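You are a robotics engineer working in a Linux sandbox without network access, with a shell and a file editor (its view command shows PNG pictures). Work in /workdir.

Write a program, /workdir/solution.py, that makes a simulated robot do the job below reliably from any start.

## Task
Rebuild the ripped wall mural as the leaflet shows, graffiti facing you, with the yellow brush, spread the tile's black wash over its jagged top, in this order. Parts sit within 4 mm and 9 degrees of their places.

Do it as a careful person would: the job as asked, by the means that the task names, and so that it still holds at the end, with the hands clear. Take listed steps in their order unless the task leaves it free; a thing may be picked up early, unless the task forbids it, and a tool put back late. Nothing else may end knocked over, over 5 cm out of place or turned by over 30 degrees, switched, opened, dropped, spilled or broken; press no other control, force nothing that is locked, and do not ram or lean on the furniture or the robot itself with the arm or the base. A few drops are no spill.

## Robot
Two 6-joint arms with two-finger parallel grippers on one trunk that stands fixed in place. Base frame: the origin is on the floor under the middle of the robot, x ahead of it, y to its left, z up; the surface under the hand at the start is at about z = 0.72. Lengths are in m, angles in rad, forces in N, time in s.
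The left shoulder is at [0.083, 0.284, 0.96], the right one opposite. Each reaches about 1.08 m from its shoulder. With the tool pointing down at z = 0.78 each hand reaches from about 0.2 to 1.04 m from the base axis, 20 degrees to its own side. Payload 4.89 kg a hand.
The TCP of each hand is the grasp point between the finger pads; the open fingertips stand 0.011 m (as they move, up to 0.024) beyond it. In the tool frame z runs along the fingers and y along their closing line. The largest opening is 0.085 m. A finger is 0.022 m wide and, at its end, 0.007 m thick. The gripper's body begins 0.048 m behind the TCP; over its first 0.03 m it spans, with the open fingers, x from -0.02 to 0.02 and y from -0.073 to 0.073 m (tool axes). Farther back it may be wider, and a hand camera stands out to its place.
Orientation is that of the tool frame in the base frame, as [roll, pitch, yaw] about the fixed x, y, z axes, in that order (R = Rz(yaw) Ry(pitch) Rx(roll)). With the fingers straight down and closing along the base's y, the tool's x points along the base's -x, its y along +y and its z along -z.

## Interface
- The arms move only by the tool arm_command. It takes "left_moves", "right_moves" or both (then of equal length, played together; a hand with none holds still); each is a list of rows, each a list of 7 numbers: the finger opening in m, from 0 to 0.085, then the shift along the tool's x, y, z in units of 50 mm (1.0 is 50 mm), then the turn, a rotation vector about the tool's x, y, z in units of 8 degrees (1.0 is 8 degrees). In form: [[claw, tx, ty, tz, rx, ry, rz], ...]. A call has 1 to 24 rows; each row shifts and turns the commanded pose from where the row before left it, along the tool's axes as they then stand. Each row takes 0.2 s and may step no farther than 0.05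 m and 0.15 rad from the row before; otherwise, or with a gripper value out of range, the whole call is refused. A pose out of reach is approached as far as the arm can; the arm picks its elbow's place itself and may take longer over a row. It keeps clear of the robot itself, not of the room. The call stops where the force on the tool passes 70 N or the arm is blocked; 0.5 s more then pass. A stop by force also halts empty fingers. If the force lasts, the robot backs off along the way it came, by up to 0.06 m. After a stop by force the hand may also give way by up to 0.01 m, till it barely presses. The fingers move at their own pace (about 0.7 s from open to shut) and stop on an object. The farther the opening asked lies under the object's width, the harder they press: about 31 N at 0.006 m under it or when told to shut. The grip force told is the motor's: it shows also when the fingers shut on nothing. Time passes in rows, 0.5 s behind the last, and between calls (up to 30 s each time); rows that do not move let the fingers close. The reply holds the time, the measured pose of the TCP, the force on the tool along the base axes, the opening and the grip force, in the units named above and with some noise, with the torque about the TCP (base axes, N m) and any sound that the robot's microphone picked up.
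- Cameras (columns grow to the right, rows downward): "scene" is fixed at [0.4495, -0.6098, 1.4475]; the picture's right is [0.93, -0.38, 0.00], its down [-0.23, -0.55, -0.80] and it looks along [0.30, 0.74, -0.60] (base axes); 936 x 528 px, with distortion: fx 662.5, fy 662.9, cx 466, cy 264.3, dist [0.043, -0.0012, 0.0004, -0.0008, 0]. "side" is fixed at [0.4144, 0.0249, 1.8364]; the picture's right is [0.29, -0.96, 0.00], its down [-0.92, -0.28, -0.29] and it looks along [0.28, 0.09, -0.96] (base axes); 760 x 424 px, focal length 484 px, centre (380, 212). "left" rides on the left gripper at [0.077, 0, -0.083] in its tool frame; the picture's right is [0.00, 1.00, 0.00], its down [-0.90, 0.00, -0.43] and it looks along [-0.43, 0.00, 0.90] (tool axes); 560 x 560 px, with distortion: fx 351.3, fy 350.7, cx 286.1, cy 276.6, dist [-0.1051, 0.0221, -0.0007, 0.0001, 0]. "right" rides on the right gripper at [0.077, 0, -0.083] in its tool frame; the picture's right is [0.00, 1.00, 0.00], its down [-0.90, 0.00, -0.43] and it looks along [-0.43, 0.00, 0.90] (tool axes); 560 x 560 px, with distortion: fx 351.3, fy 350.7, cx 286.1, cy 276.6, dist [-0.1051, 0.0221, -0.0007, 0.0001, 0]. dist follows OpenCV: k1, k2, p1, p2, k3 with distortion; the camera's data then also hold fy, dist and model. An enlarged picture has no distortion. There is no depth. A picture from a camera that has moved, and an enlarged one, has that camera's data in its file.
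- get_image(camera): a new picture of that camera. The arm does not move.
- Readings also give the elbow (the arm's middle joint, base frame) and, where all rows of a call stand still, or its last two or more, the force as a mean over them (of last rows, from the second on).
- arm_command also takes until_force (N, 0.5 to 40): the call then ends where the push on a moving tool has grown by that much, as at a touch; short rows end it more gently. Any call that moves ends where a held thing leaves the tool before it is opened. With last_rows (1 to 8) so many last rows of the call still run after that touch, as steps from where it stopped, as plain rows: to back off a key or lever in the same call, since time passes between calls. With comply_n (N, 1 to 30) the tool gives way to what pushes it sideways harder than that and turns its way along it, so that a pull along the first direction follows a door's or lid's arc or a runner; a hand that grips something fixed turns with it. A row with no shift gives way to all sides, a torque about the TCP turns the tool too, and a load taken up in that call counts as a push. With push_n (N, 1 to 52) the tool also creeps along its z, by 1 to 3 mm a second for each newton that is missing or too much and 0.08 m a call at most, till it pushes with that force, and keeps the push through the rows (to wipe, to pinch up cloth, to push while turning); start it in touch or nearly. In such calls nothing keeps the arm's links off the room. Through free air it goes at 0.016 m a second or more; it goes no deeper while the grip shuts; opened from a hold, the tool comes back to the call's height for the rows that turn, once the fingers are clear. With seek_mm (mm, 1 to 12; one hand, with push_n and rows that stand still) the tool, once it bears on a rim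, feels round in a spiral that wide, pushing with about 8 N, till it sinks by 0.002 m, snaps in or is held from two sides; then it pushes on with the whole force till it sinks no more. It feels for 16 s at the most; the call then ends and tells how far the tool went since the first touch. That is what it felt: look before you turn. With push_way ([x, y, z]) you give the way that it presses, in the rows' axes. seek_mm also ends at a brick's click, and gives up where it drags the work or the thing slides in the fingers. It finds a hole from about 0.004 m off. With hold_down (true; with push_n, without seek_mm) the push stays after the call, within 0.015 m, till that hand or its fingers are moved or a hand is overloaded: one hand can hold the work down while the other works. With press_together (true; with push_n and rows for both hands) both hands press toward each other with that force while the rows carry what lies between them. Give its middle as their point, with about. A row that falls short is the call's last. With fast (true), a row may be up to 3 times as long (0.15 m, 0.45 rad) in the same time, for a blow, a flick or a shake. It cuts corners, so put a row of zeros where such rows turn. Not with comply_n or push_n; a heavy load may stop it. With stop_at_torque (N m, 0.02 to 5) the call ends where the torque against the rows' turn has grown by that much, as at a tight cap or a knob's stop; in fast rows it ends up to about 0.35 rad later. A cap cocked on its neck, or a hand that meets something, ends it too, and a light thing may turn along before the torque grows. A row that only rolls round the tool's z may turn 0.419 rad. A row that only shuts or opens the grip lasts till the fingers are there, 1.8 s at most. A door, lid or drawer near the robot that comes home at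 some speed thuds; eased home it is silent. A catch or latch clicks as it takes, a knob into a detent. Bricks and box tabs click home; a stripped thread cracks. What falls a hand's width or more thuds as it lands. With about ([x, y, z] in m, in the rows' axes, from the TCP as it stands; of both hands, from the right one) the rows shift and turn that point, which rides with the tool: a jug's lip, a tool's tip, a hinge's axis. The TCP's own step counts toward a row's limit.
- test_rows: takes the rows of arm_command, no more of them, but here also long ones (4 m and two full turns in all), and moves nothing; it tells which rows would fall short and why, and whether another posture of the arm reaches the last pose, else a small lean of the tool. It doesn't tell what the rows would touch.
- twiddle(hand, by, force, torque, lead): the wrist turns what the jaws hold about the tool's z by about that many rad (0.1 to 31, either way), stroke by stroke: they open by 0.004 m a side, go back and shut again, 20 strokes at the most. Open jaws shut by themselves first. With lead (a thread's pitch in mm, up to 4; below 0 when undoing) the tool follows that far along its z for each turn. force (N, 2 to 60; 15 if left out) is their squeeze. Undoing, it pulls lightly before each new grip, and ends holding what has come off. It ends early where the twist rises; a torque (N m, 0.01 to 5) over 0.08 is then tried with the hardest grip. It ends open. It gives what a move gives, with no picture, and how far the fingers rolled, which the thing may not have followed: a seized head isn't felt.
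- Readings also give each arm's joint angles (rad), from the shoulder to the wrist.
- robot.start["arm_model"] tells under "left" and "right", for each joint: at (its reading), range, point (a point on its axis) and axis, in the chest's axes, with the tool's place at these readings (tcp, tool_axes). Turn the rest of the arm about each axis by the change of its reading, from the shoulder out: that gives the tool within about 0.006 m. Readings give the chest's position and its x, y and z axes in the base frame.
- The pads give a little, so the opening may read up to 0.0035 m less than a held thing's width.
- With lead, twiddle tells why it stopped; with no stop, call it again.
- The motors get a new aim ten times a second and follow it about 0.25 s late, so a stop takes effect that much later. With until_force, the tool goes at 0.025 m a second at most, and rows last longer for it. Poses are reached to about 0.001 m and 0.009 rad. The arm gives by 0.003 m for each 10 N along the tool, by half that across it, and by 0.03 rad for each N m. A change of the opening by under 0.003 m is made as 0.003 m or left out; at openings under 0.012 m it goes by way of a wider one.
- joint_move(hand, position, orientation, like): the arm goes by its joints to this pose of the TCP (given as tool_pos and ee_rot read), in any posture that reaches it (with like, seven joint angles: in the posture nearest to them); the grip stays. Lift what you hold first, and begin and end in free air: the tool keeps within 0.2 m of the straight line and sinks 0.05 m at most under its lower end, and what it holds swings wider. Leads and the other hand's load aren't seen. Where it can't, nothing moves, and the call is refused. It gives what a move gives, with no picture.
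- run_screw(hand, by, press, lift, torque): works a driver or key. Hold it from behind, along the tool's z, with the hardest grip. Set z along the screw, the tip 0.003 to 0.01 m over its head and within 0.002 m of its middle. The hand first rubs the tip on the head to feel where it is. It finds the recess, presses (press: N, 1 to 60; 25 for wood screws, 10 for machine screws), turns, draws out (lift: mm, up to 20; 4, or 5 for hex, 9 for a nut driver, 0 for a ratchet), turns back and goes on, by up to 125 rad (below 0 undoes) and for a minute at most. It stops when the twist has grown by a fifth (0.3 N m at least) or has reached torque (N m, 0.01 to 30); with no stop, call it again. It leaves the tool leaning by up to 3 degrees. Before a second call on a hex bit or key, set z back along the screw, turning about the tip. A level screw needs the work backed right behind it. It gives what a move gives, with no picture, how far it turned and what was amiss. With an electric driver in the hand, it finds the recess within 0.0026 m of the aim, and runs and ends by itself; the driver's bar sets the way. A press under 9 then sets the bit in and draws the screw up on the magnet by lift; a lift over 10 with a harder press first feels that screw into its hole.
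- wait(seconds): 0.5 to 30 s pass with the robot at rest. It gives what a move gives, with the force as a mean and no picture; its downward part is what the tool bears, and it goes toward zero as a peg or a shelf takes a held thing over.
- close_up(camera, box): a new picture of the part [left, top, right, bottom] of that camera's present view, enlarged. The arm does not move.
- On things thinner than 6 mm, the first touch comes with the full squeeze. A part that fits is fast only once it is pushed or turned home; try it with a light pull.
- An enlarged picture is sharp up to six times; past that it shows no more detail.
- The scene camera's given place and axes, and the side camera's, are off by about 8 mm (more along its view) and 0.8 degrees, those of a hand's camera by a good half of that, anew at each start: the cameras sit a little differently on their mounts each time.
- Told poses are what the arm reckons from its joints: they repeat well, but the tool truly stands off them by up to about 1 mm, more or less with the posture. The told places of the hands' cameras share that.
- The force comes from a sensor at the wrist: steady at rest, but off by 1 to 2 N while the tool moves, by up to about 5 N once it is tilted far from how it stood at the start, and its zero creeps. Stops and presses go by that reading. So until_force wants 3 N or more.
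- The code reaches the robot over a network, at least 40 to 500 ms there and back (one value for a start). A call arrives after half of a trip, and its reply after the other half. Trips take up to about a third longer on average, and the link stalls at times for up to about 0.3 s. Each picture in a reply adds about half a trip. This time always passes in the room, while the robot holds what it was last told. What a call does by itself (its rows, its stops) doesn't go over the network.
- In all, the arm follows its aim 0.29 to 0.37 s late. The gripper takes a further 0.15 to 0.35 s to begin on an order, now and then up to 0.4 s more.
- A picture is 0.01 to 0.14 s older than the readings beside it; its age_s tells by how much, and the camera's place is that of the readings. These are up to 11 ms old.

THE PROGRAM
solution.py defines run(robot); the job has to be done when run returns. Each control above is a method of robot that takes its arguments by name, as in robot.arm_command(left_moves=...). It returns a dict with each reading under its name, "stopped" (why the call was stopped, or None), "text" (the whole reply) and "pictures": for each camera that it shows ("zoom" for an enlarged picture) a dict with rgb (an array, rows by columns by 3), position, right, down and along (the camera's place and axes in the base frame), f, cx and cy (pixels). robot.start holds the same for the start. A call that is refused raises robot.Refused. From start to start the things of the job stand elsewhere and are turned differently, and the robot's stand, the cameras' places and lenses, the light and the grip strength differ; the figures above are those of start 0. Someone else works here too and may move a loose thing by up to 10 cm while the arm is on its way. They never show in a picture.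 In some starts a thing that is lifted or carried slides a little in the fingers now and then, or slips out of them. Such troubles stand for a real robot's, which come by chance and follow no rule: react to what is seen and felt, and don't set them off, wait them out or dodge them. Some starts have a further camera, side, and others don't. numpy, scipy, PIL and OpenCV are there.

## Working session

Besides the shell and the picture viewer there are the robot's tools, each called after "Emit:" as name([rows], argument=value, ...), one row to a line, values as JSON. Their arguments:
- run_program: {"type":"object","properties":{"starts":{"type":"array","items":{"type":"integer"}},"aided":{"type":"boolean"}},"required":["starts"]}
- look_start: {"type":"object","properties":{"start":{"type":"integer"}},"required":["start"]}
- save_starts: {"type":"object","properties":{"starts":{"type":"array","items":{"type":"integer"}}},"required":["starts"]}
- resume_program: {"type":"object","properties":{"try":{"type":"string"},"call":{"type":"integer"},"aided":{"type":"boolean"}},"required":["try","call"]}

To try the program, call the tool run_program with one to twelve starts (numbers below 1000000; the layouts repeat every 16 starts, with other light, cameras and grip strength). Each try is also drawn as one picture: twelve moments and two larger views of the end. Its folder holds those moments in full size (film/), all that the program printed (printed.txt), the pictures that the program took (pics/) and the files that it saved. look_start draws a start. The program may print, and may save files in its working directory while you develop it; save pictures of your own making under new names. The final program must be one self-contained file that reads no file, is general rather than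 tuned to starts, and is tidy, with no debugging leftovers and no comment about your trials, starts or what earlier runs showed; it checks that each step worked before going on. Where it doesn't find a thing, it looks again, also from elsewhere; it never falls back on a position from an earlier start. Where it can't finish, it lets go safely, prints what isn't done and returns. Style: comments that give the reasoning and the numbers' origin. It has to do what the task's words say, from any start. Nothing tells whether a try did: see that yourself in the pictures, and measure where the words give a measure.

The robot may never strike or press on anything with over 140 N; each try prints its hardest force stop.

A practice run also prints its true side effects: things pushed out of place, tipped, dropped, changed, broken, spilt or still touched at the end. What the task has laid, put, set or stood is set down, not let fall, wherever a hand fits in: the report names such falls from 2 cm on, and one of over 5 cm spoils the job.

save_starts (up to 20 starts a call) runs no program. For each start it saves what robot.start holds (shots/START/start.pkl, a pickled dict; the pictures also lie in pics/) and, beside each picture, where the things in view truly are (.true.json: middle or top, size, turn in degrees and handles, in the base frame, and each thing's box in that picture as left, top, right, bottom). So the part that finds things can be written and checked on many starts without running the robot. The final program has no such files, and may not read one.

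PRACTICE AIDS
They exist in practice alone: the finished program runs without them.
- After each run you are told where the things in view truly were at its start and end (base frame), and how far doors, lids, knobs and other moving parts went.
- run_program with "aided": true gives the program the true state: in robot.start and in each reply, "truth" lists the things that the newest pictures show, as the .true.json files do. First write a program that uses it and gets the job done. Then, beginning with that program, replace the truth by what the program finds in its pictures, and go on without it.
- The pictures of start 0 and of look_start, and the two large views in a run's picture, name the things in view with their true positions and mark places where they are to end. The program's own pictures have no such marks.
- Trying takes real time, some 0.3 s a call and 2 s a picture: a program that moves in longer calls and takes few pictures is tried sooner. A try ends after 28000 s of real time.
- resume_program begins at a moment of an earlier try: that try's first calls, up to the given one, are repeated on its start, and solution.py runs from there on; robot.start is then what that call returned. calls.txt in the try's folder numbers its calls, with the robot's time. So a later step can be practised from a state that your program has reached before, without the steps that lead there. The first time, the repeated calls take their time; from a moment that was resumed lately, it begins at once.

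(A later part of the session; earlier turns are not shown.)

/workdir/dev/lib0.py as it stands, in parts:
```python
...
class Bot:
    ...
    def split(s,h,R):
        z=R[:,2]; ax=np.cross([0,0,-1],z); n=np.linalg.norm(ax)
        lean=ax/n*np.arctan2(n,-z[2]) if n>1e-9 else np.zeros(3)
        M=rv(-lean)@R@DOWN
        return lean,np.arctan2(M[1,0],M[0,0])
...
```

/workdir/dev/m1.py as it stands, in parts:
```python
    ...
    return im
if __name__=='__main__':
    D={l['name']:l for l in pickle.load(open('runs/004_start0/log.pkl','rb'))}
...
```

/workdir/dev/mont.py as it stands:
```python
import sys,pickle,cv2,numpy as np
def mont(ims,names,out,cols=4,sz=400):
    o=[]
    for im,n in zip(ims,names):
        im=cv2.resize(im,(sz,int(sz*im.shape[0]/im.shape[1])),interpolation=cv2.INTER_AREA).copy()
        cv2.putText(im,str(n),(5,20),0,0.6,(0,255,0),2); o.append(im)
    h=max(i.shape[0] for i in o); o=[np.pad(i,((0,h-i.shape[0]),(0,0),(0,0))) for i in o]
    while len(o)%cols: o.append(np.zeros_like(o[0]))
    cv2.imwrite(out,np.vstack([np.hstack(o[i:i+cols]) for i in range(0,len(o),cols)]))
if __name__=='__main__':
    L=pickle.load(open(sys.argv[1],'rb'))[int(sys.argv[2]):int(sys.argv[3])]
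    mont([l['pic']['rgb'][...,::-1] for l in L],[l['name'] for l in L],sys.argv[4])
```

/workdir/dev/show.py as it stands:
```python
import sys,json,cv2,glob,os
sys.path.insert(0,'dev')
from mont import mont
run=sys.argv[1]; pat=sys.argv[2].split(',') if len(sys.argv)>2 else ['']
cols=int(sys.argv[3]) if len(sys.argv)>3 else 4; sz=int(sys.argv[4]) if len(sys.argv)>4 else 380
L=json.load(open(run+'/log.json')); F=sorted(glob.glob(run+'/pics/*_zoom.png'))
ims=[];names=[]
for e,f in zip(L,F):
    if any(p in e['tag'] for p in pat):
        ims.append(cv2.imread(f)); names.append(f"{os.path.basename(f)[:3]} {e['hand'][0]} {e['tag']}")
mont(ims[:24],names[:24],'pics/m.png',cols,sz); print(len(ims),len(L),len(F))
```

Emit:
run_program(starts=[6,9,10,11,12,13,14,15], aided=true)

```text
start 6: the program ran to its end; ended at 540 s after 256 calls; force stops 0; side effects: none; picture: runs/015_start6/film.png
truly, at the start (base frame, m): blue wall piece middle [0.908, -0.295, 0.743], turned -120.0 degrees; green wall piece middle [0.768, 0.228, 0.744], turned -97.0 degrees; red wall piece middle [0.869, -0.177, 0.741], turned 97.0 degrees; purple wall piece middle [0.705, 0.081, 0.741], turned 86.0 degrees; yellow wall piece middle [0.9, 0.363, 0.741], turned 55.0 degrees; small wall piece middle [0.781, -0.336, 0.736], turned -6.0 degrees; jagged wall top middle [0.649, 0.263, 0.748], turned -47.0 degrees; yellow brush middle [0.668, -0.066, 0.744], turned -65.0 degrees; wash tile middle [0.65, -0.25, 0.724], turned -87.0 degrees; mould plate middle [0.71, -0.392, 0.75], turned -90.0 degrees; brush rest middle [0.663, -0.058, 0.732], turned -65.0 degrees; mould plate middle [0.71, -0.436, 0.75], turned -90.0 degrees; mould plate middle [0.71, -0.48, 0.75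], turned -90.0 degrees; plate holder middle [0.71, -0.48, 0.727], turned -90.0 degrees
truly, at the end (base frame, m): blue wall piece middle [0.819, 0.061, 0.763], turned -90.0 degrees; green wall piece middle [0.819, -0.019, 0.764], turned -90.0 degrees; red wall piece middle [0.82, 0.084, 0.799], turned -90.0 degrees; purple wall piece middle [0.82, -0.042, 0.799], turned -90.0 degrees; yellow wall piece middle [0.821, 0.021, 0.799], turned -90.0 degrees; small wall piece middle [0.82, -0.042, 0.836], turned -90.0 degrees; jagged wall top middle [0.821, 0.039, 0.848], turned 90.0 degrees; yellow brush middle [0.668, -0.066, 0.744], turned -65.0 degrees; brush rest middle [0.663, -0.058, 0.732], turned -65.0 degrees; leaflet middle [1.03, 0.052, 0.853], turned -83.0 degrees; wash tile middle [0.65, -0.25, 0.724], turned -87.0 degrees; mould plate middle [0.71, -0.48, 0.75], turned -90.0 degrees; mould plate middle [0.71, -0.524, 0.75], turned -90.0 degrees; mould plate middle [0.71, -0.436, 0.75], turned -90.0 degrees; mould plate middle [0.71, -0.568, 0.75], turned -90.0 degrees
   no view insp1 red
   SLIDE carried yellow [-0.3  0.8 -3.2] tilt 0 w 0.034 call 199

start 9: the program ran to its end; ended at 421 s after 242 calls; force stops 0; side effects: none; picture: runs/015_start9/film.png
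truly, at the start (base frame, m): blue wall piece middle [0.849, -0.027, 0.743], turned -90.0 degrees; green wall piece middle [0.815, 0.324, 0.744], turned -68.0 degrees; red wall piece middle [0.596, -0.03, 0.741], turned -10.0 degrees; purple wall piece middle [0.739, 0.224, 0.741], turned -108.0 degrees; yellow wall piece middle [0.949, 0.428, 0.741], turned 169.0 degrees; small wall piece middle [0.664, -0.066, 0.736], turned 147.0 degrees; jagged wall top middle [0.588, 0.276, 0.748], turned 99.0 degrees; yellow brush middle [0.651, 0.101, 0.744], turned -78.0 degrees; wash tile middle [0.6, -0.2, 0.724], turned -87.0 degrees; mould plate middle [0.66, -0.342, 0.75], turned -90.0 degrees; mould plate middle [0.66, -0.386, 0.75], turned -90.0 degrees; mould plate middle [0.66, -0.43, 0.75], turned -90.0 degrees; plate holder middle [0.66, -0.43, 0.727], turned -90.0 degrees; mould plate middle [0.66, -0.474, 0.75], turned -90.0 degrees; brush rest middle [0.649, 0.11, 0.732], turned -78.0 degrees
truly, at the end (base frame, m): blue wall piece middle [0.77, 0.111, 0.763], turned -90.0 degrees; green wall piece middle [0.769, 0.03, 0.764], turned -90.0 degrees; red wall piece middle [0.769, 0.134, 0.799], turned -90.0 degrees; purple wall piece middle [0.77, 0.008, 0.799], turned -90.0 degrees; yellow wall piece middle [0.77, 0.07, 0.799], turned -90.0 degrees; small wall piece middle [0.77, 0.008, 0.836], turned -90.0 degrees; jagged wall top middle [0.77, 0.089, 0.848], turned 90.0 degrees; yellow brush middle [0.651, 0.101, 0.744], turned -78.0 degrees; leaflet middle [1.031, 0.099, 0.853], turned -76.0 degrees; brush rest middle [0.649, 0.11, 0.732], turned -78.0 degrees; mould plate middle [0.66, -0.518, 0.75], turned -90.0 degrees; mould plate middle [0.66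, -0.474, 0.75], turned -90.0 degrees; mould plate middle [0.66, -0.43, 0.75], turned -90.0 degrees; mould plate middle [0.66, -0.386, 0.75], turned -90.0 degrees; wash tile middle [0.6, -0.2, 0.724], turned -87.0 degrees; plate holder middle [0.66, -0.43, 0.727], turned -90.0 degrees
   no view insp2 blue
   no view insp1 yellow
   seated True [ 1.4 -0.2  3.8] [-0.8 -1.7  2.4] [-0.8 -0.7  1.3]
   SLIDE seated blue [-1.8  0.1 -3.3] tilt 0 w 0.0339 call 109
   SLIDE carried purple [ 0.1  0.4 -4.2] tilt 1 w 0.0339 call 165
   SLIDE carried yellow [ 1.2 -0.1 -6.5] tilt 0 w 0.0339 call 187
   SLIDE carried small [ 0.7  0.5 -3.4] tilt 2 w 0.0339 call 207
   SLIDE seated small [0.4 0.1 0.6] tilt 2 w 0.0339 call 212

start 10: the program ran to its end; ended at 387 s after 250 calls; force stops 0; side effects: none; picture: runs/015_start10/film.png
truly, at the start (base frame, m): blue wall piece middle [0.872, 0.128, 0.743], turned 83.0 degrees; green wall piece middle [0.716, 0.248, 0.744], turned -82.0 degrees; red wall piece middle [0.644, 0.17, 0.741], turned -36.0 degrees; purple wall piece middle [0.795, 0.254, 0.741], turned 2.0 degrees; yellow wall piece middle [0.642, 0.394, 0.741], turned -81.0 degrees; small wall piece middle [0.717, -0.16, 0.736], turned 25.0 degrees; jagged wall top middle [0.612, 0.277, 0.748], turned 28.0 degrees; yellow brush middle [0.635, -0.001, 0.744], turned -90.0 degrees; brush rest middle [0.635, 0.009, 0.732], turned -90.0 degrees; wash tile middle [0.6, -0.2, 0.724], turned -87.0 degrees; mould plate middle [0.66, -0.342, 0.75], turned -90.0 degrees; mould plate middle [0.66, -0.386, 0.75], turned -90.0 degrees
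truly, at the end (base frame, m): blue wall piece middle [0.77, 0.111, 0.763], turned -90.0 degrees; green wall piece middle [0.77, 0.03, 0.764], turned -90.0 degrees; red wall piece middle [0.77, 0.134, 0.799], turned -90.0 degrees; purple wall piece middle [0.77, 0.008, 0.799], turned -90.0 degrees; yellow wall piece middle [0.77, 0.071, 0.799], turned -90.0 degrees; small wall piece middle [0.77, 0.009, 0.836], turned -90.0 degrees; jagged wall top middle [0.77, 0.09, 0.848], turned 90.0 degrees; yellow brush middle [0.635, -0.001, 0.744], turned -90.0 degrees; leaflet middle [1.053, -0.018, 0.853], turned -95.0 degrees; brush rest middle [0.635, 0.009, 0.732], turned -90.0 degrees; mould plate middle [0.66, -0.518, 0.75], turned -90.0 degrees; mould plate middle [0.66, -0.474, 0.75], turned -90.0 degrees; mould plate middle [0.66, -0.43, 0.75], turned -90.0 degrees; mould plate middle [0.66, -0.386, 0.75], turned -90.0 degrees; plate holder middle [0.66, -0.43, 0.727], turned -90.0 degrees; wash tile middle [0.6, -0.2, 0.724], turned -87.0 degrees
   no view insp1 blue
   SLIDE carried small [-1.8 -0.3 -4. ] tilt 2 w 0.034 call 210
   try 0 0 False z 40.5 [40.] [0.2 0.6 1.3]
   try 1.3 0 False z 40.5 [40.] [ 0.2 -0.3  0.6]
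   try -1.3 0 True z 32.6 [40.] [0.  0.2 0.7]
   SLIDE seated small [0.7 0.4 0.5] tilt 2 w 0.034 call 221

start 11: the program ran to its end; ended at 483 s after 256 calls; force stops 0; side effects: none; picture: runs/015_start11/film.png
truly, at the start (base frame, m): blue wall piece middle [0.839, -0.18, 0.743], turned -156.0 degrees; green wall piece middle [0.668, 0.194, 0.744], turned -113.0 degrees; red wall piece middle [0.657, -0.145, 0.741], turned -112.0 degrees; purple wall piece middle [0.607, -0.011, 0.741], turned 47.0 degrees; yellow wall piece middle [0.807, 0.204, 0.741], turned -24.0 degrees; small wall piece middle [0.816, -0.295, 0.736], turned -73.0 degrees; jagged wall top middle [0.689, 0.371, 0.748], turned -177.0 degrees; yellow brush middle [0.678, 0.009, 0.744], turned -99.0 degrees; brush rest middle [0.68, 0.019, 0.732], turned -99.0 degrees; wash tile middle [0.65, -0.25, 0.724], turned -87.0 degrees
truly, at the end (base frame, m): blue wall piece middle [0.82, 0.061, 0.763], turned -90.0 degrees; green wall piece middle [0.82, -0.02, 0.764], turned -90.0 degrees; red wall piece middle [0.82, 0.084, 0.799], turned -90.0 degrees; purple wall piece middle [0.82, -0.042, 0.799], turned -90.0 degrees; yellow wall piece middle [0.821, 0.021, 0.799], turned -90.0 degrees; small wall piece middle [0.82, -0.042, 0.836], turned -90.0 degrees; jagged wall top middle [0.82, 0.039, 0.848], turned 90.0 degrees; yellow brush middle [0.678, 0.009, 0.744], turned -99.0 degrees; brush rest middle [0.68, 0.019, 0.732], turned -99.0 degrees; leaflet middle [1.079, 0.021, 0.853], turned -81.0 degrees; wash tile middle [0.65, -0.25, 0.724], turned -87.0 degrees; mould plate middle [0.71, -0.48, 0.75], turned -90.0 degrees; mould plate middle [0.71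, -0.524, 0.75], turned -90.0 degrees; mould plate middle [0.71, -0.436, 0.75], turned -90.0 degrees; mould plate middle [0.71, -0.568, 0.75], turned -90.0 degrees
   no view insp2 top
   SLIDE lifted green [-0.1  1.3 -4.8] tilt 1 w 0.0339 call 131
   SLIDE carried green [  0.5   0.  -10.5] tilt 1 w 0.0339 call 133
   SLIDE lifted red [ 0.8  0.9 -4.1] tilt 1 w 0.0339 call 152
   SLIDE carried red [ 0.4  0.6 -3.7] tilt 1 w 0.0339 call 154
   MOVED yellow down yellow [0.807 0.204 0.72 ] -24 -> [0.861, 0.28, 0.741] -23.0 0
   descent True
yellow left cost 0.0 at [-0.  0. 41.] lean -0 spot None t 358.4

start 12: the program ran to its end; ended at 477 s after 289 calls; force stops 0; side effects: none; picture: runs/015_start12/film.png
truly, at the start (base frame, m): blue wall piece middle [0.925, -0.117, 0.743], turned 96.0 degrees; green wall piece middle [0.808, 0.314, 0.744], turned -109.0 degrees; red wall piece middle [0.854, -0.254, 0.741], turned 14.0 degrees; purple wall piece middle [0.982, 0.301, 0.741], turned 174.0 degrees; yellow wall piece middle [0.652, 0.305, 0.741], turned -162.0 degrees; small wall piece middle [0.746, -0.024, 0.736], turned -34.0 degrees; jagged wall top middle [0.628, 0.198, 0.748], turned -138.0 degrees; yellow brush middle [0.665, 0.003, 0.744], turned -81.0 degrees; mould plate middle [0.71, -0.342, 0.75], turned -90.0 degrees; mould plate middle [0.71, -0.386, 0.75], turned -90.0 degrees; mould plate middle [0.71, -0.43, 0.75], turned -90.0 degrees; mould plate middle [0.71, -0.474, 0.75], turned -90.0 degrees; plate holder middle [0.71, -0.43, 0.727], turned -90.0 degrees; mould side middle [0.826, -0.43, 0.756], turned -90.0 degrees; wash tile middle [0.65, -0.2, 0.724], turned -87.0 degrees; mould plate middle [0.71, -0.518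, 0.75], turned -90.0 degrees
truly, at the end (base frame, m): blue wall piece middle [0.82, 0.111, 0.763], turned -90.0 degrees; green wall piece middle [0.82, 0.029, 0.764], turned -90.0 degrees; red wall piece middle [0.82, 0.134, 0.799], turned -90.0 degrees; purple wall piece middle [0.82, 0.007, 0.799], turned -90.0 degrees; yellow wall piece middle [0.82, 0.07, 0.799], turned -90.0 degrees; small wall piece middle [0.821, 0.009, 0.836], turned -90.0 degrees; jagged wall top middle [0.821, 0.09, 0.848], turned 90.0 degrees; yellow brush middle [0.665, 0.003, 0.744], turned -81.0 degrees; leaflet middle [1.1, 0.016, 0.853], turned -85.0 degrees; brush rest middle [0.664, 0.013, 0.732], turned -81.0 degrees; wash tile middle [0.65, -0.2, 0.724], turned -87.0 degrees; mould plate middle [0.71, -0.518, 0.75], turned -90.0 degrees; mould plate middle [0.71, -0.474, 0.75], turned -90.0 degrees; mould plate middle [0.71, -0.43, 0.75], turned -90.0 degrees
   no view insp1 blue
blue right cost 0.3 at [-2.  0. 38.] lean 10 spot [0.72 0.11] t 161.9
   SLIDE carried blue [ 0.3  0.1 -5. ] tilt 1 w 0.034 call 113
blue left cost 1.6 at [-14.   0.  36.] lean 40 spot None t 198.0
   SLIDE carried blue [ 0.3  0.5 -3.5] tilt 1 w 0.034 call 131
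   STOP 150 stopped in row 5 (right hand): the held thing left the tool; the commanded pose is now the measured one
   TROUBLE green lift 0.0299 [0.8033 0.2988 0.8252] from [0.807 0.312 0.72 ] -109 []
   now {'name': 'green wall piece', 'centre': [0.809, 0.312, 0.744], 'size': [0.092, 0.034, 0.048], 'yaw': -109.0, 'tilt': 0, 'foot_top_z': [0.72, 0.768]}
green right cost 1.6 at [14.  0. 36.] lean 40 spot None t 262.6
   SLIDE carried red [-0.1  0.3 -6. ] tilt 1 w 0.034 call 192
   SLIDE carried purple [-0.8  0.  -4.9] tilt 2 w 0.034 call 213
   SLIDE carried yellow [-0.  -0.3 -2.3] tilt 5 w 0.034 call 234
   seated True [ 0.5  0.3 -1.6] [-0.4 -0.2  0.2] [-0.3 -0.5  0. ]
   SLIDE carried top [-0.9  0.3 -7.3] tilt 1 w 0.034 call 275

start 13: the program ran to its end; ended at 526 s after 271 calls; force stops 0; side effects: none; picture: runs/015_start13/film.png
truly, at the start (base frame, m): blue wall piece middle [0.86, -0.188, 0.743], turned -60.0 degrees; green wall piece middle [0.736, 0.241, 0.744], turned -74.0 degrees; red wall piece middle [0.858, 0.014, 0.741], turned 51.0 degrees; purple wall piece middle [0.834, 0.307, 0.741], turned 8.0 degrees; yellow wall piece middle [0.992, 0.394, 0.741], turned 12.0 degrees; small wall piece middle [0.783, -0.206, 0.736], turned -10.0 degrees; jagged wall top middle [0.624, 0.258, 0.748], turned -46.0 degrees; yellow brush middle [0.624, 0.051, 0.744], turned -99.0 degrees; wash tile middle [0.6, -0.25, 0.724], turned -87.0 degrees; mould plate middle [0.66, -0.392, 0.75], turned -90.0 degrees; brush rest middle [0.625, 0.061, 0.732], turned -99.0 degrees
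truly, at the end (base frame, m): blue wall piece middle [0.771, 0.061, 0.763], turned -90.0 degrees; green wall piece middle [0.77, -0.019, 0.764], turned -90.0 degrees; red wall piece middle [0.77, 0.084, 0.799], turned -90.0 degrees; purple wall piece middle [0.77, -0.042, 0.799], turned -90.0 degrees; yellow wall piece middle [0.769, 0.021, 0.799], turned -90.0 degrees; small wall piece middle [0.77, -0.042, 0.836], turned -90.0 degrees; jagged wall top middle [0.77, 0.04, 0.848], turned 90.0 degrees; yellow brush middle [0.624, 0.043, 0.744], turned -102.0 degrees; leaflet middle [1.031, 0.094, 0.853], turned -91.0 degrees; brush rest middle [0.625, 0.061, 0.732], turned -99.0 degrees; mould plate middle [0.66, -0.48, 0.75], turned -90.0 degrees; mould plate middle [0.66, -0.524, 0.75], turned -90.0 degrees; mould plate middle [0.66, -0.436, 0.75], turned -90.0 degrees; mould plate middle [0.66, -0.568, 0.75], turned -90.0 degrees; mould plate middle [0.66, -0.392, 0.75], turned -90.0 degrees; plate holder middle [0.66, -0.48, 0.727], turned -90.0 degrees
   no view insp2 blue
   no view insp2 yellow
   seated True [-0.9  0.2  2.8] [-0.1 -0.1 -0.1] [-0.1  0.3  1.2]
   STOP 239 stopped in row 10 (left hand): the held thing left the tool; the commanded pose is now the measured one
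   TROUBLE top the left hand was stopped on its way 0.0307 [0.6636 0.199  0.9564] from [0.625 0.257 0.72 ] 134 ['heard: thud']
   now {'name': 'jagged wall top', 'centre': [0.625, 0.202, 0.748], 'size': [0.12, 0.034, 0.056], 'yaw': -70.0, 'tilt': 0, 'foot_top_z': [0.72, 0.776]}
top left cost 0.0 at [-0.  0. 49.] lean -0 spot None t 472.2

start 14: the program ran to its end; ended at 362 s after 204 calls; force stops 0; side effects: rip yellow is still touched; picture: runs/015_start14/film.png
truly, at the start (base frame, m): blue wall piece middle [0.926, 0.098, 0.743], turned -94.0 degrees; green wall piece middle [0.699, 0.369, 0.744], turned -82.0 degrees; red wall piece middle [0.6, 0.158, 0.741], turned -140.0 degrees; purple wall piece middle [0.915, 0.391, 0.741], turned -1.0 degrees; yellow wall piece middle [0.986, 0.51, 0.741], turned -75.0 degrees; small wall piece middle [0.792, 0.014, 0.736], turned 19.0 degrees; jagged wall top middle [0.942, 0.287, 0.748], turned 89.0 degrees; yellow brush middle [0.702, 0.165, 0.744], turned -61.0 degrees; wash tile middle [0.65, -0.05, 0.724], turned -87.0 degrees; mould plate middle [0.71, -0.192, 0.75], turned -90.0 degrees; mould plate middle [0.71, -0.236, 0.75], turned -90.0 degrees; brush rest middle [0.697, 0.174, 0.732], turned -61.0 degrees; mould plate middle [0.71, -0.28, 0.75], turned -90.0 degrees; plate holder middle [0.71, -0.28, 0.727], turned -90.0 degrees
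truly, at the end (base frame, m): blue wall piece middle [0.819, 0.26, 0.763], turned -90.0 degrees; green wall piece middle [0.819, 0.18, 0.764], turned -90.0 degrees; red wall piece middle [0.821, 0.283, 0.799], turned -90.0 degrees; purple wall piece middle [0.819, 0.158, 0.799], turned -90.0 degrees; yellow wall piece middle [0.986, 0.51, 0.811], turned -75.0 degrees; small wall piece middle [0.792, 0.014, 0.736], turned 19.0 degrees; jagged wall top middle [0.942, 0.287, 0.748], turned 89.0 degrees; yellow brush middle [0.702, 0.165, 0.744], turned -61.0 degrees; leaflet middle [1.107, 0.224, 0.853], turned -95.0 degrees
   no view insp2 blue
   no view insp2 yellow
   no view insp2 top
   STOP 122 stopped in row 5 (left hand): the held thing left the tool; the commanded pose is now the measured one
   TROUBLE green lift 0.0313 [0.7009 0.3529 0.8255] from [0.699 0.367 0.72 ] -82 []
   now {'name': 'green wall piece', 'centre': [0.699, 0.365, 0.744], 'size': [0.092, 0.034, 0.048], 'yaw': -81.0, 'tilt': 0, 'foot_top_z': [0.72, 0.768]}
green left cost 1.6 at [14.  0. 36.] lean 40 spot None t 233.9
   MOVED green down green [0.699 0.363 0.72 ] -81 -> [0.625, 0.339, 0.744] -77.0 0
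   descent True
green left cost 1.6 at [14.  0. 36.] lean 40 spot None t 243.7
   SLIDE lifted red [ 0.4  0.4 -5.4] tilt 3 w 0.034 call 163
   SLIDE carried red [ 0.2 -0.2 -4.9] tilt 2 w 0.034 call 165
   TROUBLE yellow the left hand has no clear way 0.034 [0.9864 0.5109 0.8298] from [0.986 0.51  0.72 ] -75 []
FAILED the left hand has no clear way 204 lifted yellow

start 15: the program ran to its end; ended at 566 s after 259 calls; force stops 0; side effects: none; picture: runs/015_start15/film.png
truly, at the start (base frame, m): blue wall piece middle [0.873, -0.088, 0.743], turned 35.0 degrees; green wall piece middle [0.809, 0.356, 0.744], turned -114.0 degrees; red wall piece middle [0.778, -0.181, 0.741], turned -131.0 degrees; purple wall piece middle [1.033, 0.316, 0.741], turned -42.0 degrees; yellow wall piece middle [0.696, 0.168, 0.741], turned -84.0 degrees; small wall piece middle [0.78, -0.088, 0.736], turned 74.0 degrees; jagged wall top middle [0.663, 0.275, 0.748], turned 23.0 degrees; yellow brush middle [0.629, 0.08, 0.744], turned -93.0 degrees; wash tile middle [0.65, -0.15, 0.724], turned -87.0 degrees; mould plate middle [0.71, -0.292, 0.75], turned -90.0 degrees; mould plate middle [0.71, -0.336, 0.75], turned -90.0 degrees; brush rest middle [0.63, 0.09, 0.732], turned -93.0 degrees; mould plate middle [0.71, -0.38, 0.75], turned -90.0 degrees; plate holder middle [0.71, -0.38, 0.727], turned -90.0 degrees
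truly, at the end (base frame, m): blue wall piece middle [0.82, 0.161, 0.763], turned -90.0 degrees; green wall piece middle [0.82, 0.08, 0.764], turned -90.0 degrees; red wall piece middle [0.82, 0.184, 0.799], turned -90.0 degrees; purple wall piece middle [0.819, 0.058, 0.799], turned -90.0 degrees; yellow wall piece middle [0.82, 0.121, 0.799], turned -90.0 degrees; small wall piece middle [0.82, 0.058, 0.836], turned -90.0 degrees; jagged wall top middle [0.821, 0.14, 0.848], turned 90.0 degrees; yellow brush middle [0.629, 0.08, 0.744], turned -93.0 degrees; leaflet middle [1.087, 0.042, 0.853], turned -92.0 degrees; brush rest middle [0.63, 0.09, 0.732], turned -93.0 degrees; mould plate middle [0.71, -0.468, 0.75], turned -90.0 degrees; wash tile middle [0.65, -0.15, 0.724], turned -87.0 degrees; mould plate middle [0.71, -0.424, 0.75], turned -90.0 degrees
   no view insp2 purple
   SLIDE lifted green [ 0.1  0.2 -1.2] tilt 3 w 0.0341 call 137
   SLIDE carried green [-0.1  0.3 -1. ] tilt 3 w 0.0341 call 139
   SLIDE carried yellow [-0.9 -0.7 -4.9] tilt 3 w 0.0341 call 203
   SLIDE carried top [ 0.1 -0.9 -2.7] tilt 1 w 0.0341 call 245
```

```bash
cd /workdir; cat runs/015_start6/pics/011_zoom.json; cat > dev/data.py <<'E'
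import json,glob,os,sys,cv2,numpy as np
sys.path.insert(0,'/workdir/dev')
from mont import mont
RUNS={0:'012_start0',1:'012_start1',**{k:f'013_start{k}' for k in (2,3,4,5,7,8)},**{k:f'015_start{k}' for k in (6,9,10,11,12,13,14,15)}}
TN={'blue':'blue wall piece','green':'green wall piece','red':'red wall piece','purple':'purple wall piece','yellow':'yellow wall piece','small':'small wall piece','top':'jagged wall top'}
TOFF={'blue':1.4,'green':-2,'red':-.4,'purple':0,'yellow':-.5,'small':-1,'top':1.4}
def entries(k):
    run='/workdir/runs/'+RUNS.get(k,k)
    L=json.load(open(run+'/log.json')); F=sorted(glob.glob(run+'/pics/*_zoom.png'),key=lambda f:int(os.path.basename(f).split('_')[0]))
    assert len(L)==len(F)
    for e,f in zip(L,F): e['file']=f
    return L
def picture(e):
    p=json.load(open(e['file'][:-3]+'json')); p=dict(p.get('camera_data',p)); p['rgb']=cv2.imread(e['file'])[...,::-1]; return p
E
python3 - <<'E'
import sys; sys.path.insert(0,'/workdir/dev')
from data import *
ims=[];names=[]
for k in (2,3,6,7,8,9,10,11,12,13,14,15):
    e=[e for e in entries(k) if e['tag']=='survey'][[3,0,4,1][k%4]]
    im=cv2.imread(e['file']); f=np.log(cv2.GaussianBlur(im.astype(np.float32),(0,0),1.2)+4)
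    t=2*f[...,1]-f[...,0]-f[...,2]; t-=np.median(t)
    ims+=[im,cv2.applyColorMap(np.clip(128+t*500,0,255).astype(np.uint8),cv2.COLORMAP_JET)]; names+=[k,'']
mont(ims,names,'/workdir/pics/m.png',6,320)
E
```

```text
{"position": [0.6205, -0.3099, 1.1492], "right": [0.258, 0.9662, -0.0007], "down": [0.8734, -0.2329, 0.4277], "along": [0.4131, -0.111, -0.9039], "f": 533.9, "cx": 321.9, "cy": 408.8, "age_s": 0.035}
```

View /workdir/pics/m.png

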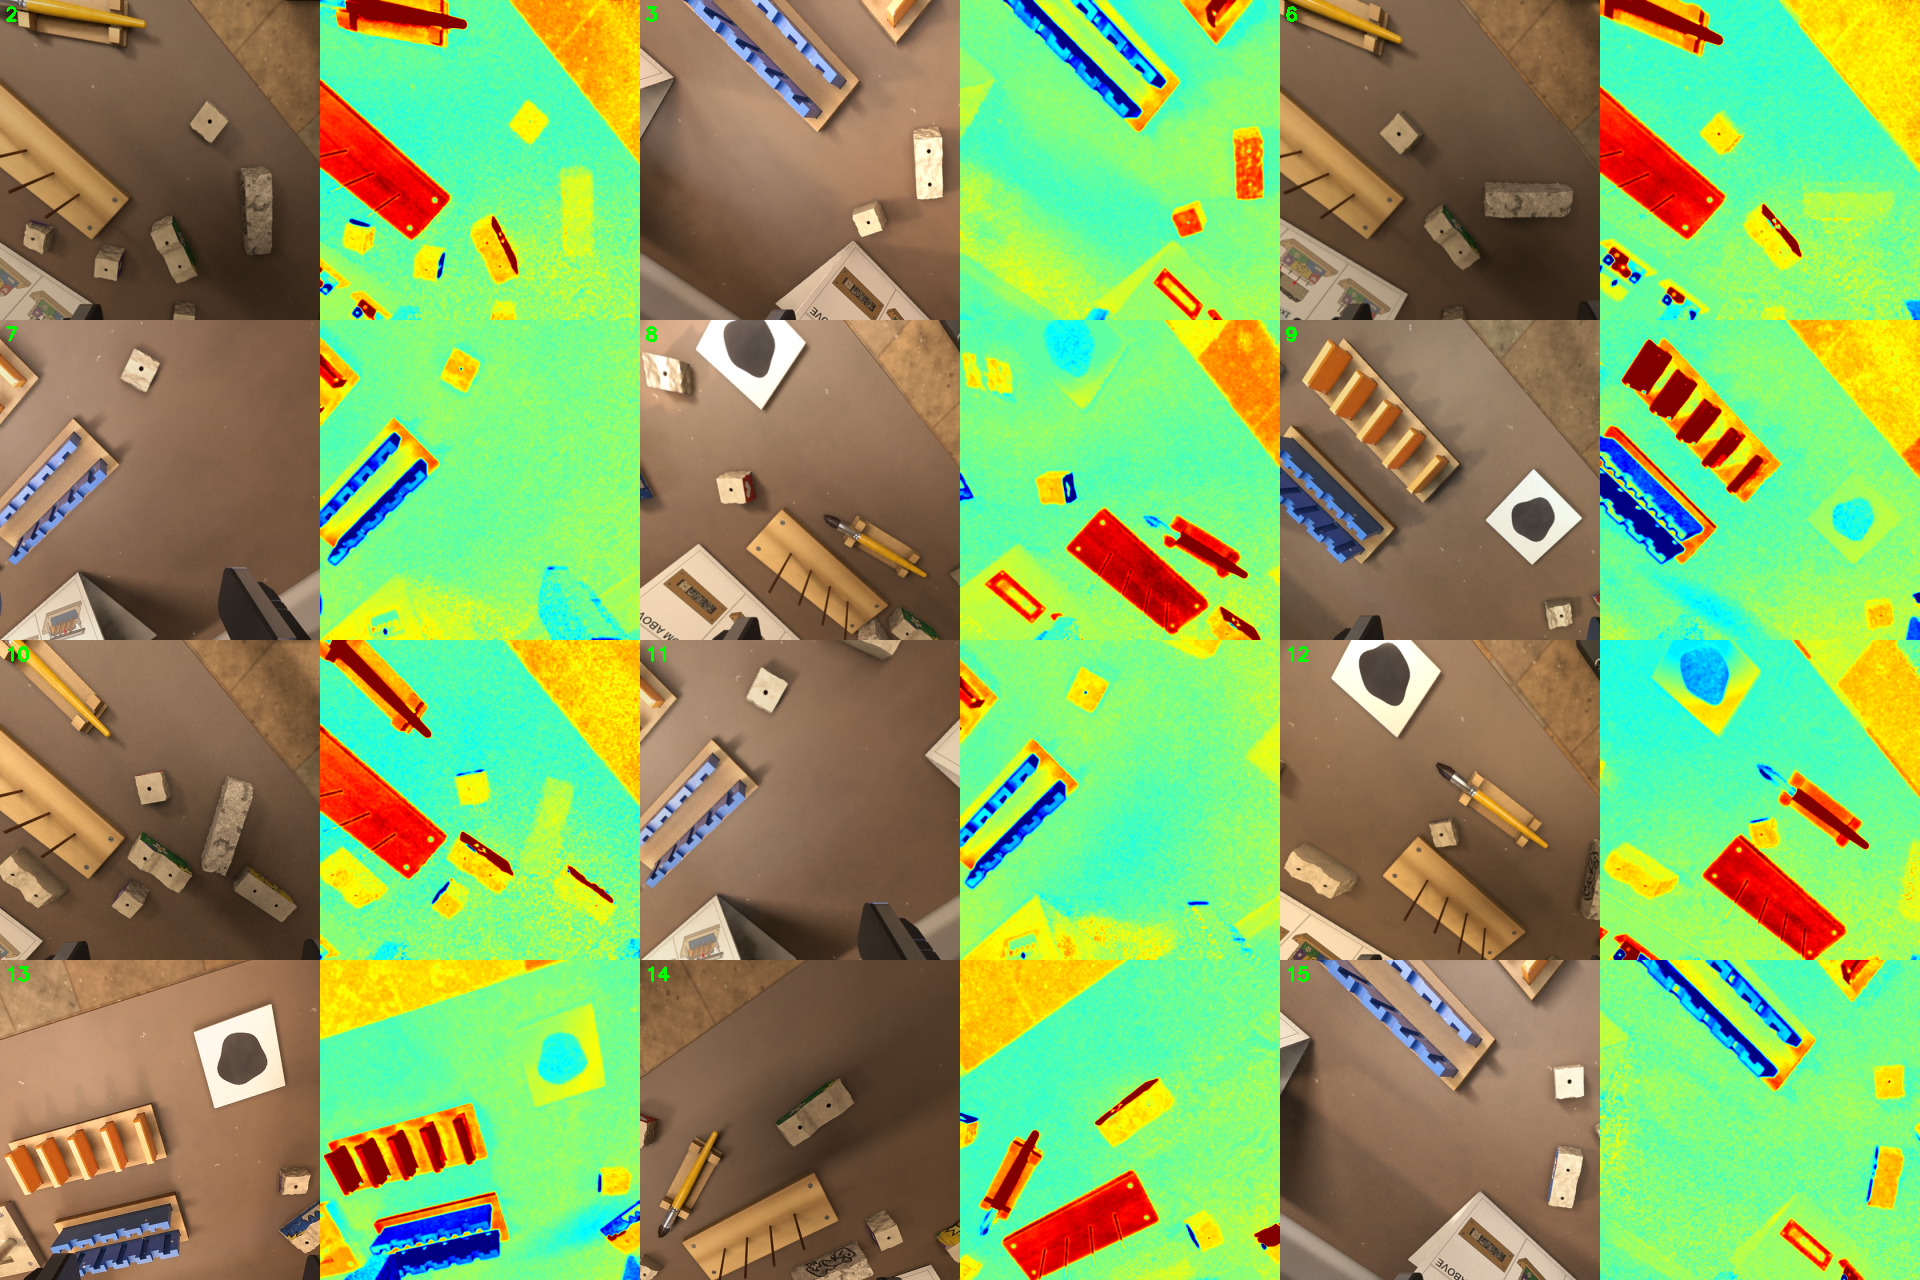

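```bash
cd /workdir; cat > dev/seg1.py <<'E'
import sys; sys.path.insert(0,'/workdir/dev')
from data import *
def edge(im):
    f=np.log(cv2.GaussianBlur(im.astype(np.float32).mean(2),(0,0),1.2)+8)
    g=np.hypot(cv2.Sobel(f,-1,1,0),cv2.Sobel(f,-1,0,1))/8
    return g
if __name__=='__main__':
    ims=[];names=[]
    for k in (2,3,6,7,8,9,10,11,12,13,14,15):
        E=entries(k)
        e=[e for e in E if e['tag']=='survey'][[3,0,4,1][k%4]] if k%2 else [e for e in E if e['tag'].startswith('insp')][(k*5)%17]
        im=cv2.imread(e['file']); g=edge(im)
        ims+=[im,cv2.applyColorMap(np.clip(g*255/0.04,0,255).astype(np.uint8),cv2.COLORMAP_JET)]; names+=[k,'%.4f'%np.median(g)]
    mont(ims,names,'/workdir/pics/m.png',6,320)
E
python3 dev/seg1.py
```

```text
(no output)
```

View /workdir/pics/m.png

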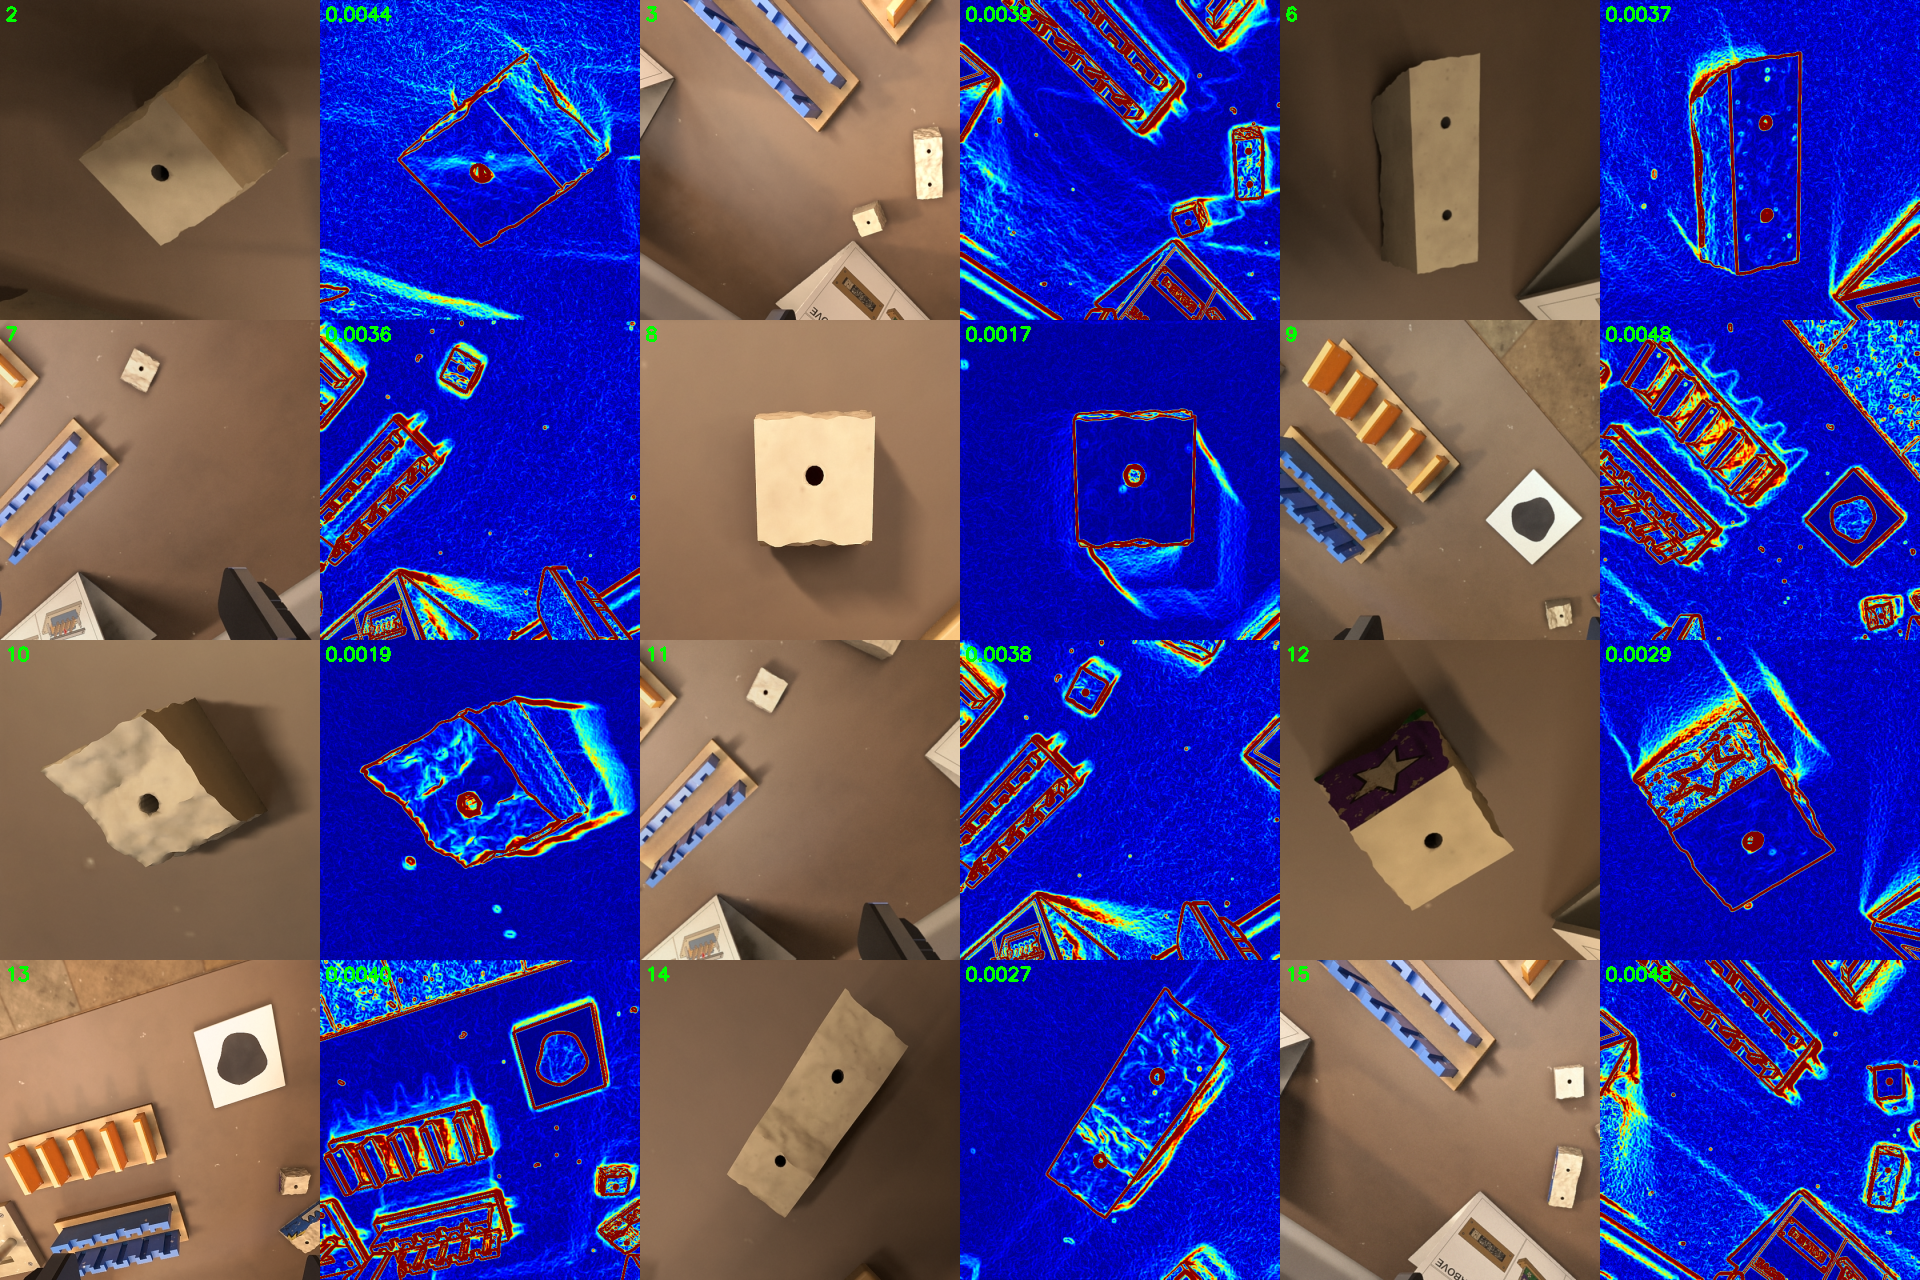

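```bash
cd /workdir; cat dev/lib0.py | sed -n 1,63p; cat dev/ex5.py; tail -3 runs/012_start0/calls.txt; python3 dev/show.py runs/015_start6 brush,tile 4 440
```

```text
import numpy as np, cv2, pickle
from scipy.spatial.transform import Rotation as Rot
DOWN=np.diag([-1.,1.,-1.])
def rv(v): return Rot.from_rotvec(np.asarray(v,float)).as_matrix()
def Rz(a): return rv([0,0,a])
def Ry(a): return rv([0,a,0])
def ori(yaw,tilt=0.): return Rz(yaw)@DOWN@Ry(tilt)
CAMP=np.array([0.077,0,-0.083])
class Kin:
    def __init__(s,m,chest):
        s.at=np.array(m['at']); s.rng=np.array(m['range']); s.pt=np.array(m['point'])+chest; s.ax=np.array(m['axis'])
        s.p=np.array(m['tcp'])+chest; s.R=np.array(m['tool_axes']).T
    def fk(s,q):
        R=np.eye(3); t=np.zeros(3); P=[];A=[]
        for i in range(7):
            P.append(R@s.pt[i]+t); A.append(R@s.ax[i])
            r=rv(s.ax[i]*(q[i]-s.at[i]))
            t=t+R@(s.pt[i]-r@s.pt[i]); R=R@r
        return R@s.p+t,R@s.R,np.array(P),np.array(A)
class Bot:
    def __init__(s,robot):
        s.r=robot; s.last=robot.start; s.log=[]; s.w={'left':0.085,'right':0.085}
    def pose(s,h):
        return np.array(s.last[h+'_tool_pos']),Rot.from_euler('xyz',s.last[h+'_ee_rot']).as_matrix()
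    def split(s,h,R):
        z=R[:,2]; ax=np.cross([0,0,-1],z); n=np.linalg.norm(ax)
        lean=ax/n*np.arctan2(n,-z[2]) if n>1e-9 else np.zeros(3)
        M=rv(-lean)@R@DOWN
        return lean,np.arctan2(M[1,0],M[0,0])
    def go(s,h,p,R=None,w=None,step=0.045,n=None,extra=0,**kw):
        p0,R0=s.pose(h); p=np.array(p,float)
        if R is None: R=R0
        if w is not None: s.w[h]=w
        l0,y0=s.split(h,R0); l1,y1=s.split(h,R)
        if n is None: n=int(max(1,np.ceil(np.linalg.norm(p-p0)/step),np.ceil((abs(y1-y0)+np.linalg.norm(l1-l0))/0.14)))
        rows=[];pp,RR=p0,R0
        for i in range(1,n+1):
            u=i/n; pn=p0+(p-p0)*u; Rn=rv(l0+(l1-l0)*u)@Rz(y0+(y1-y0)*u)@DOWN
            rows.append([s.w[h],*(RR.T@(pn-pp)/0.05),*(Rot.from_matrix(RR.T@Rn).as_rotvec()/np.radians(8))]); pp,RR=pn,Rn
        rows+=[[s.w[h],0,0,0,0,0,0]]*extra
        rows=[[float(x) for x in r] for r in rows]
        for i in range(0,len(rows),24):
            s.last=s.r.arm_command(**{h+'_moves':rows[i:i+24]},**kw)
            if s.last['stopped']: break
        pm,Rm=s.pose(h)
        print('go',h,np.round(p,4),'err mm',np.round((pm-p)*1000,1),'rot',np.round(Rot.from_matrix(Rm@R.T).as_rotvec(),4),'F',s.last[h+'_contact_force'],'w',s.last[h+'_gripper_width'],s.last['stopped'] or '','t',s.last['t'])
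        return s.last
    def cam_at(s,h,target,dist,yaw,tilt=0.,off=0.):
        "camera `dist` from the target, which lies `off` rad above the optical axis"
        R=ori(yaw,tilt); a=np.radians(25.46)-off
        d=R@np.array([-np.sin(a),0,np.cos(a)])
        return np.array(target)-d*dist-R@CAMP,R
    def shot(s,h,name,target=None,zoom=1):
        if target is None: r=s.r.get_image(camera=h); pic=r['pictures'][h]
        else:
            p,R=s.pose(h); v=R.T@(np.array(target)-p)-CAMP
            c=np.array([v[1],v@[-.9029,0,-.4299],v@[-.4299,0,.9029]]); x=c[:2]/c[2]; r2=x@x
            u=x*(1-.1051*r2+.0221*r2*r2)*351+[286,277]; hw=280/zoom
            u=np.clip(u,hw,560-hw)
            r=s.r.close_up(camera=h,box=[float(u[0]-hw),float(u[1]-hw),float(u[0]+hw),float(u[1]+hw)]); pic=r['pictures']['zoom']
        s.log.append(dict(name=name,hand=h,pic=pic,last={k:v for k,v in s.last.items() if k not in('pictures','arm_model')},truth=r.get('truth')))
        return pic
    def save(s): pickle.dump(s.log,open('log.pkl','wb'))
def run(robot):
    b=Bot(robot); h='left'
    b.go('right',[0.5,-0.45,1.0],ori(0))
    yaw=np.radians(-125); c=np.array([0.642,0.015,0.744]); ex=np.array([np.cos(yaw),np.sin(yaw),0])
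    R=ori(yaw+np.pi,np.radians(42)); pad=c+0.01*ex; g=pad-R[:,2]*0.014
    b.go(h,g+[0,0,0.2],R,w=0.04); b.go(h,g+[0,0,0.03],R); b.go(h,g,R,until_force=6)
    b.shot(h,'pre')
    b.go(h,g,R,w=0,extra=4)
    p,Rm=b.pose(h); tip=Rm.T@(c+0.095*ex-p); tip[1]=0
    b.go(h,g+[0,0,0.2],R); b.shot(h,'held')
    R=ori(0,np.radians(-43))
    T=np.array([0.65,-0.2,0.728])
    b.go(h,T+[0,0,0.15]-R@tip,R);b.go(h,T+[0,0,0.01]-R@tip,R)
    b.shot(h,'dry')
    b.go(h,T+[0,0,-0.01]-R@tip,R,step=0.001,until_force=3); print('tip',b.pose(h)[0]+b.pose(h)[1]@tip)
    b.shot(h,'dip')
    p=b.pose(h)[0]
    b.go(h,p+[0,0,0.15],R)
    J=np.array([0.67,0.357,0.772])
    R=ori(np.pi/2,np.radians(-43))
    b.go(h,J+[0.045,0,0.08]-R@tip,R)
    b.shot(h,f'j0',J,2)
    for k,dy in enumerate((0,0.01,-0.01,0,0.005,-0.005)):
        b.go(h,J+[0.048,dy,0.012]-R@tip,R)
        l=b.go(h,J+[0.048,dy,-0.015]-R@tip,R,step=0.0012,until_force=3); print('tip',b.pose(h)[0]+b.pose(h)[1]@tip)
        for i in range(4):
            p=b.pose(h)[0]
            b.go(h,p+[-0.024,0,0],R,step=0.002,push_n=3,push_way=[float(x) for x in R.T@[0,0,-1]]); print('tip',b.pose(h)[0]+b.pose(h)[1]@tip)
        if k==0: print(b.last['text'])
        b.go(h,b.pose(h)[0]+[0,0,0.03],R)
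        b.go(h,J+[0.045,0,0.06]-R@tip,R)
        b.shot(h,f'j{k+1}',J,2)
    b.save()
206 347.1 s arm_command
207 351.2 s arm_command
208 351.3 s close_up
4 93 93
```

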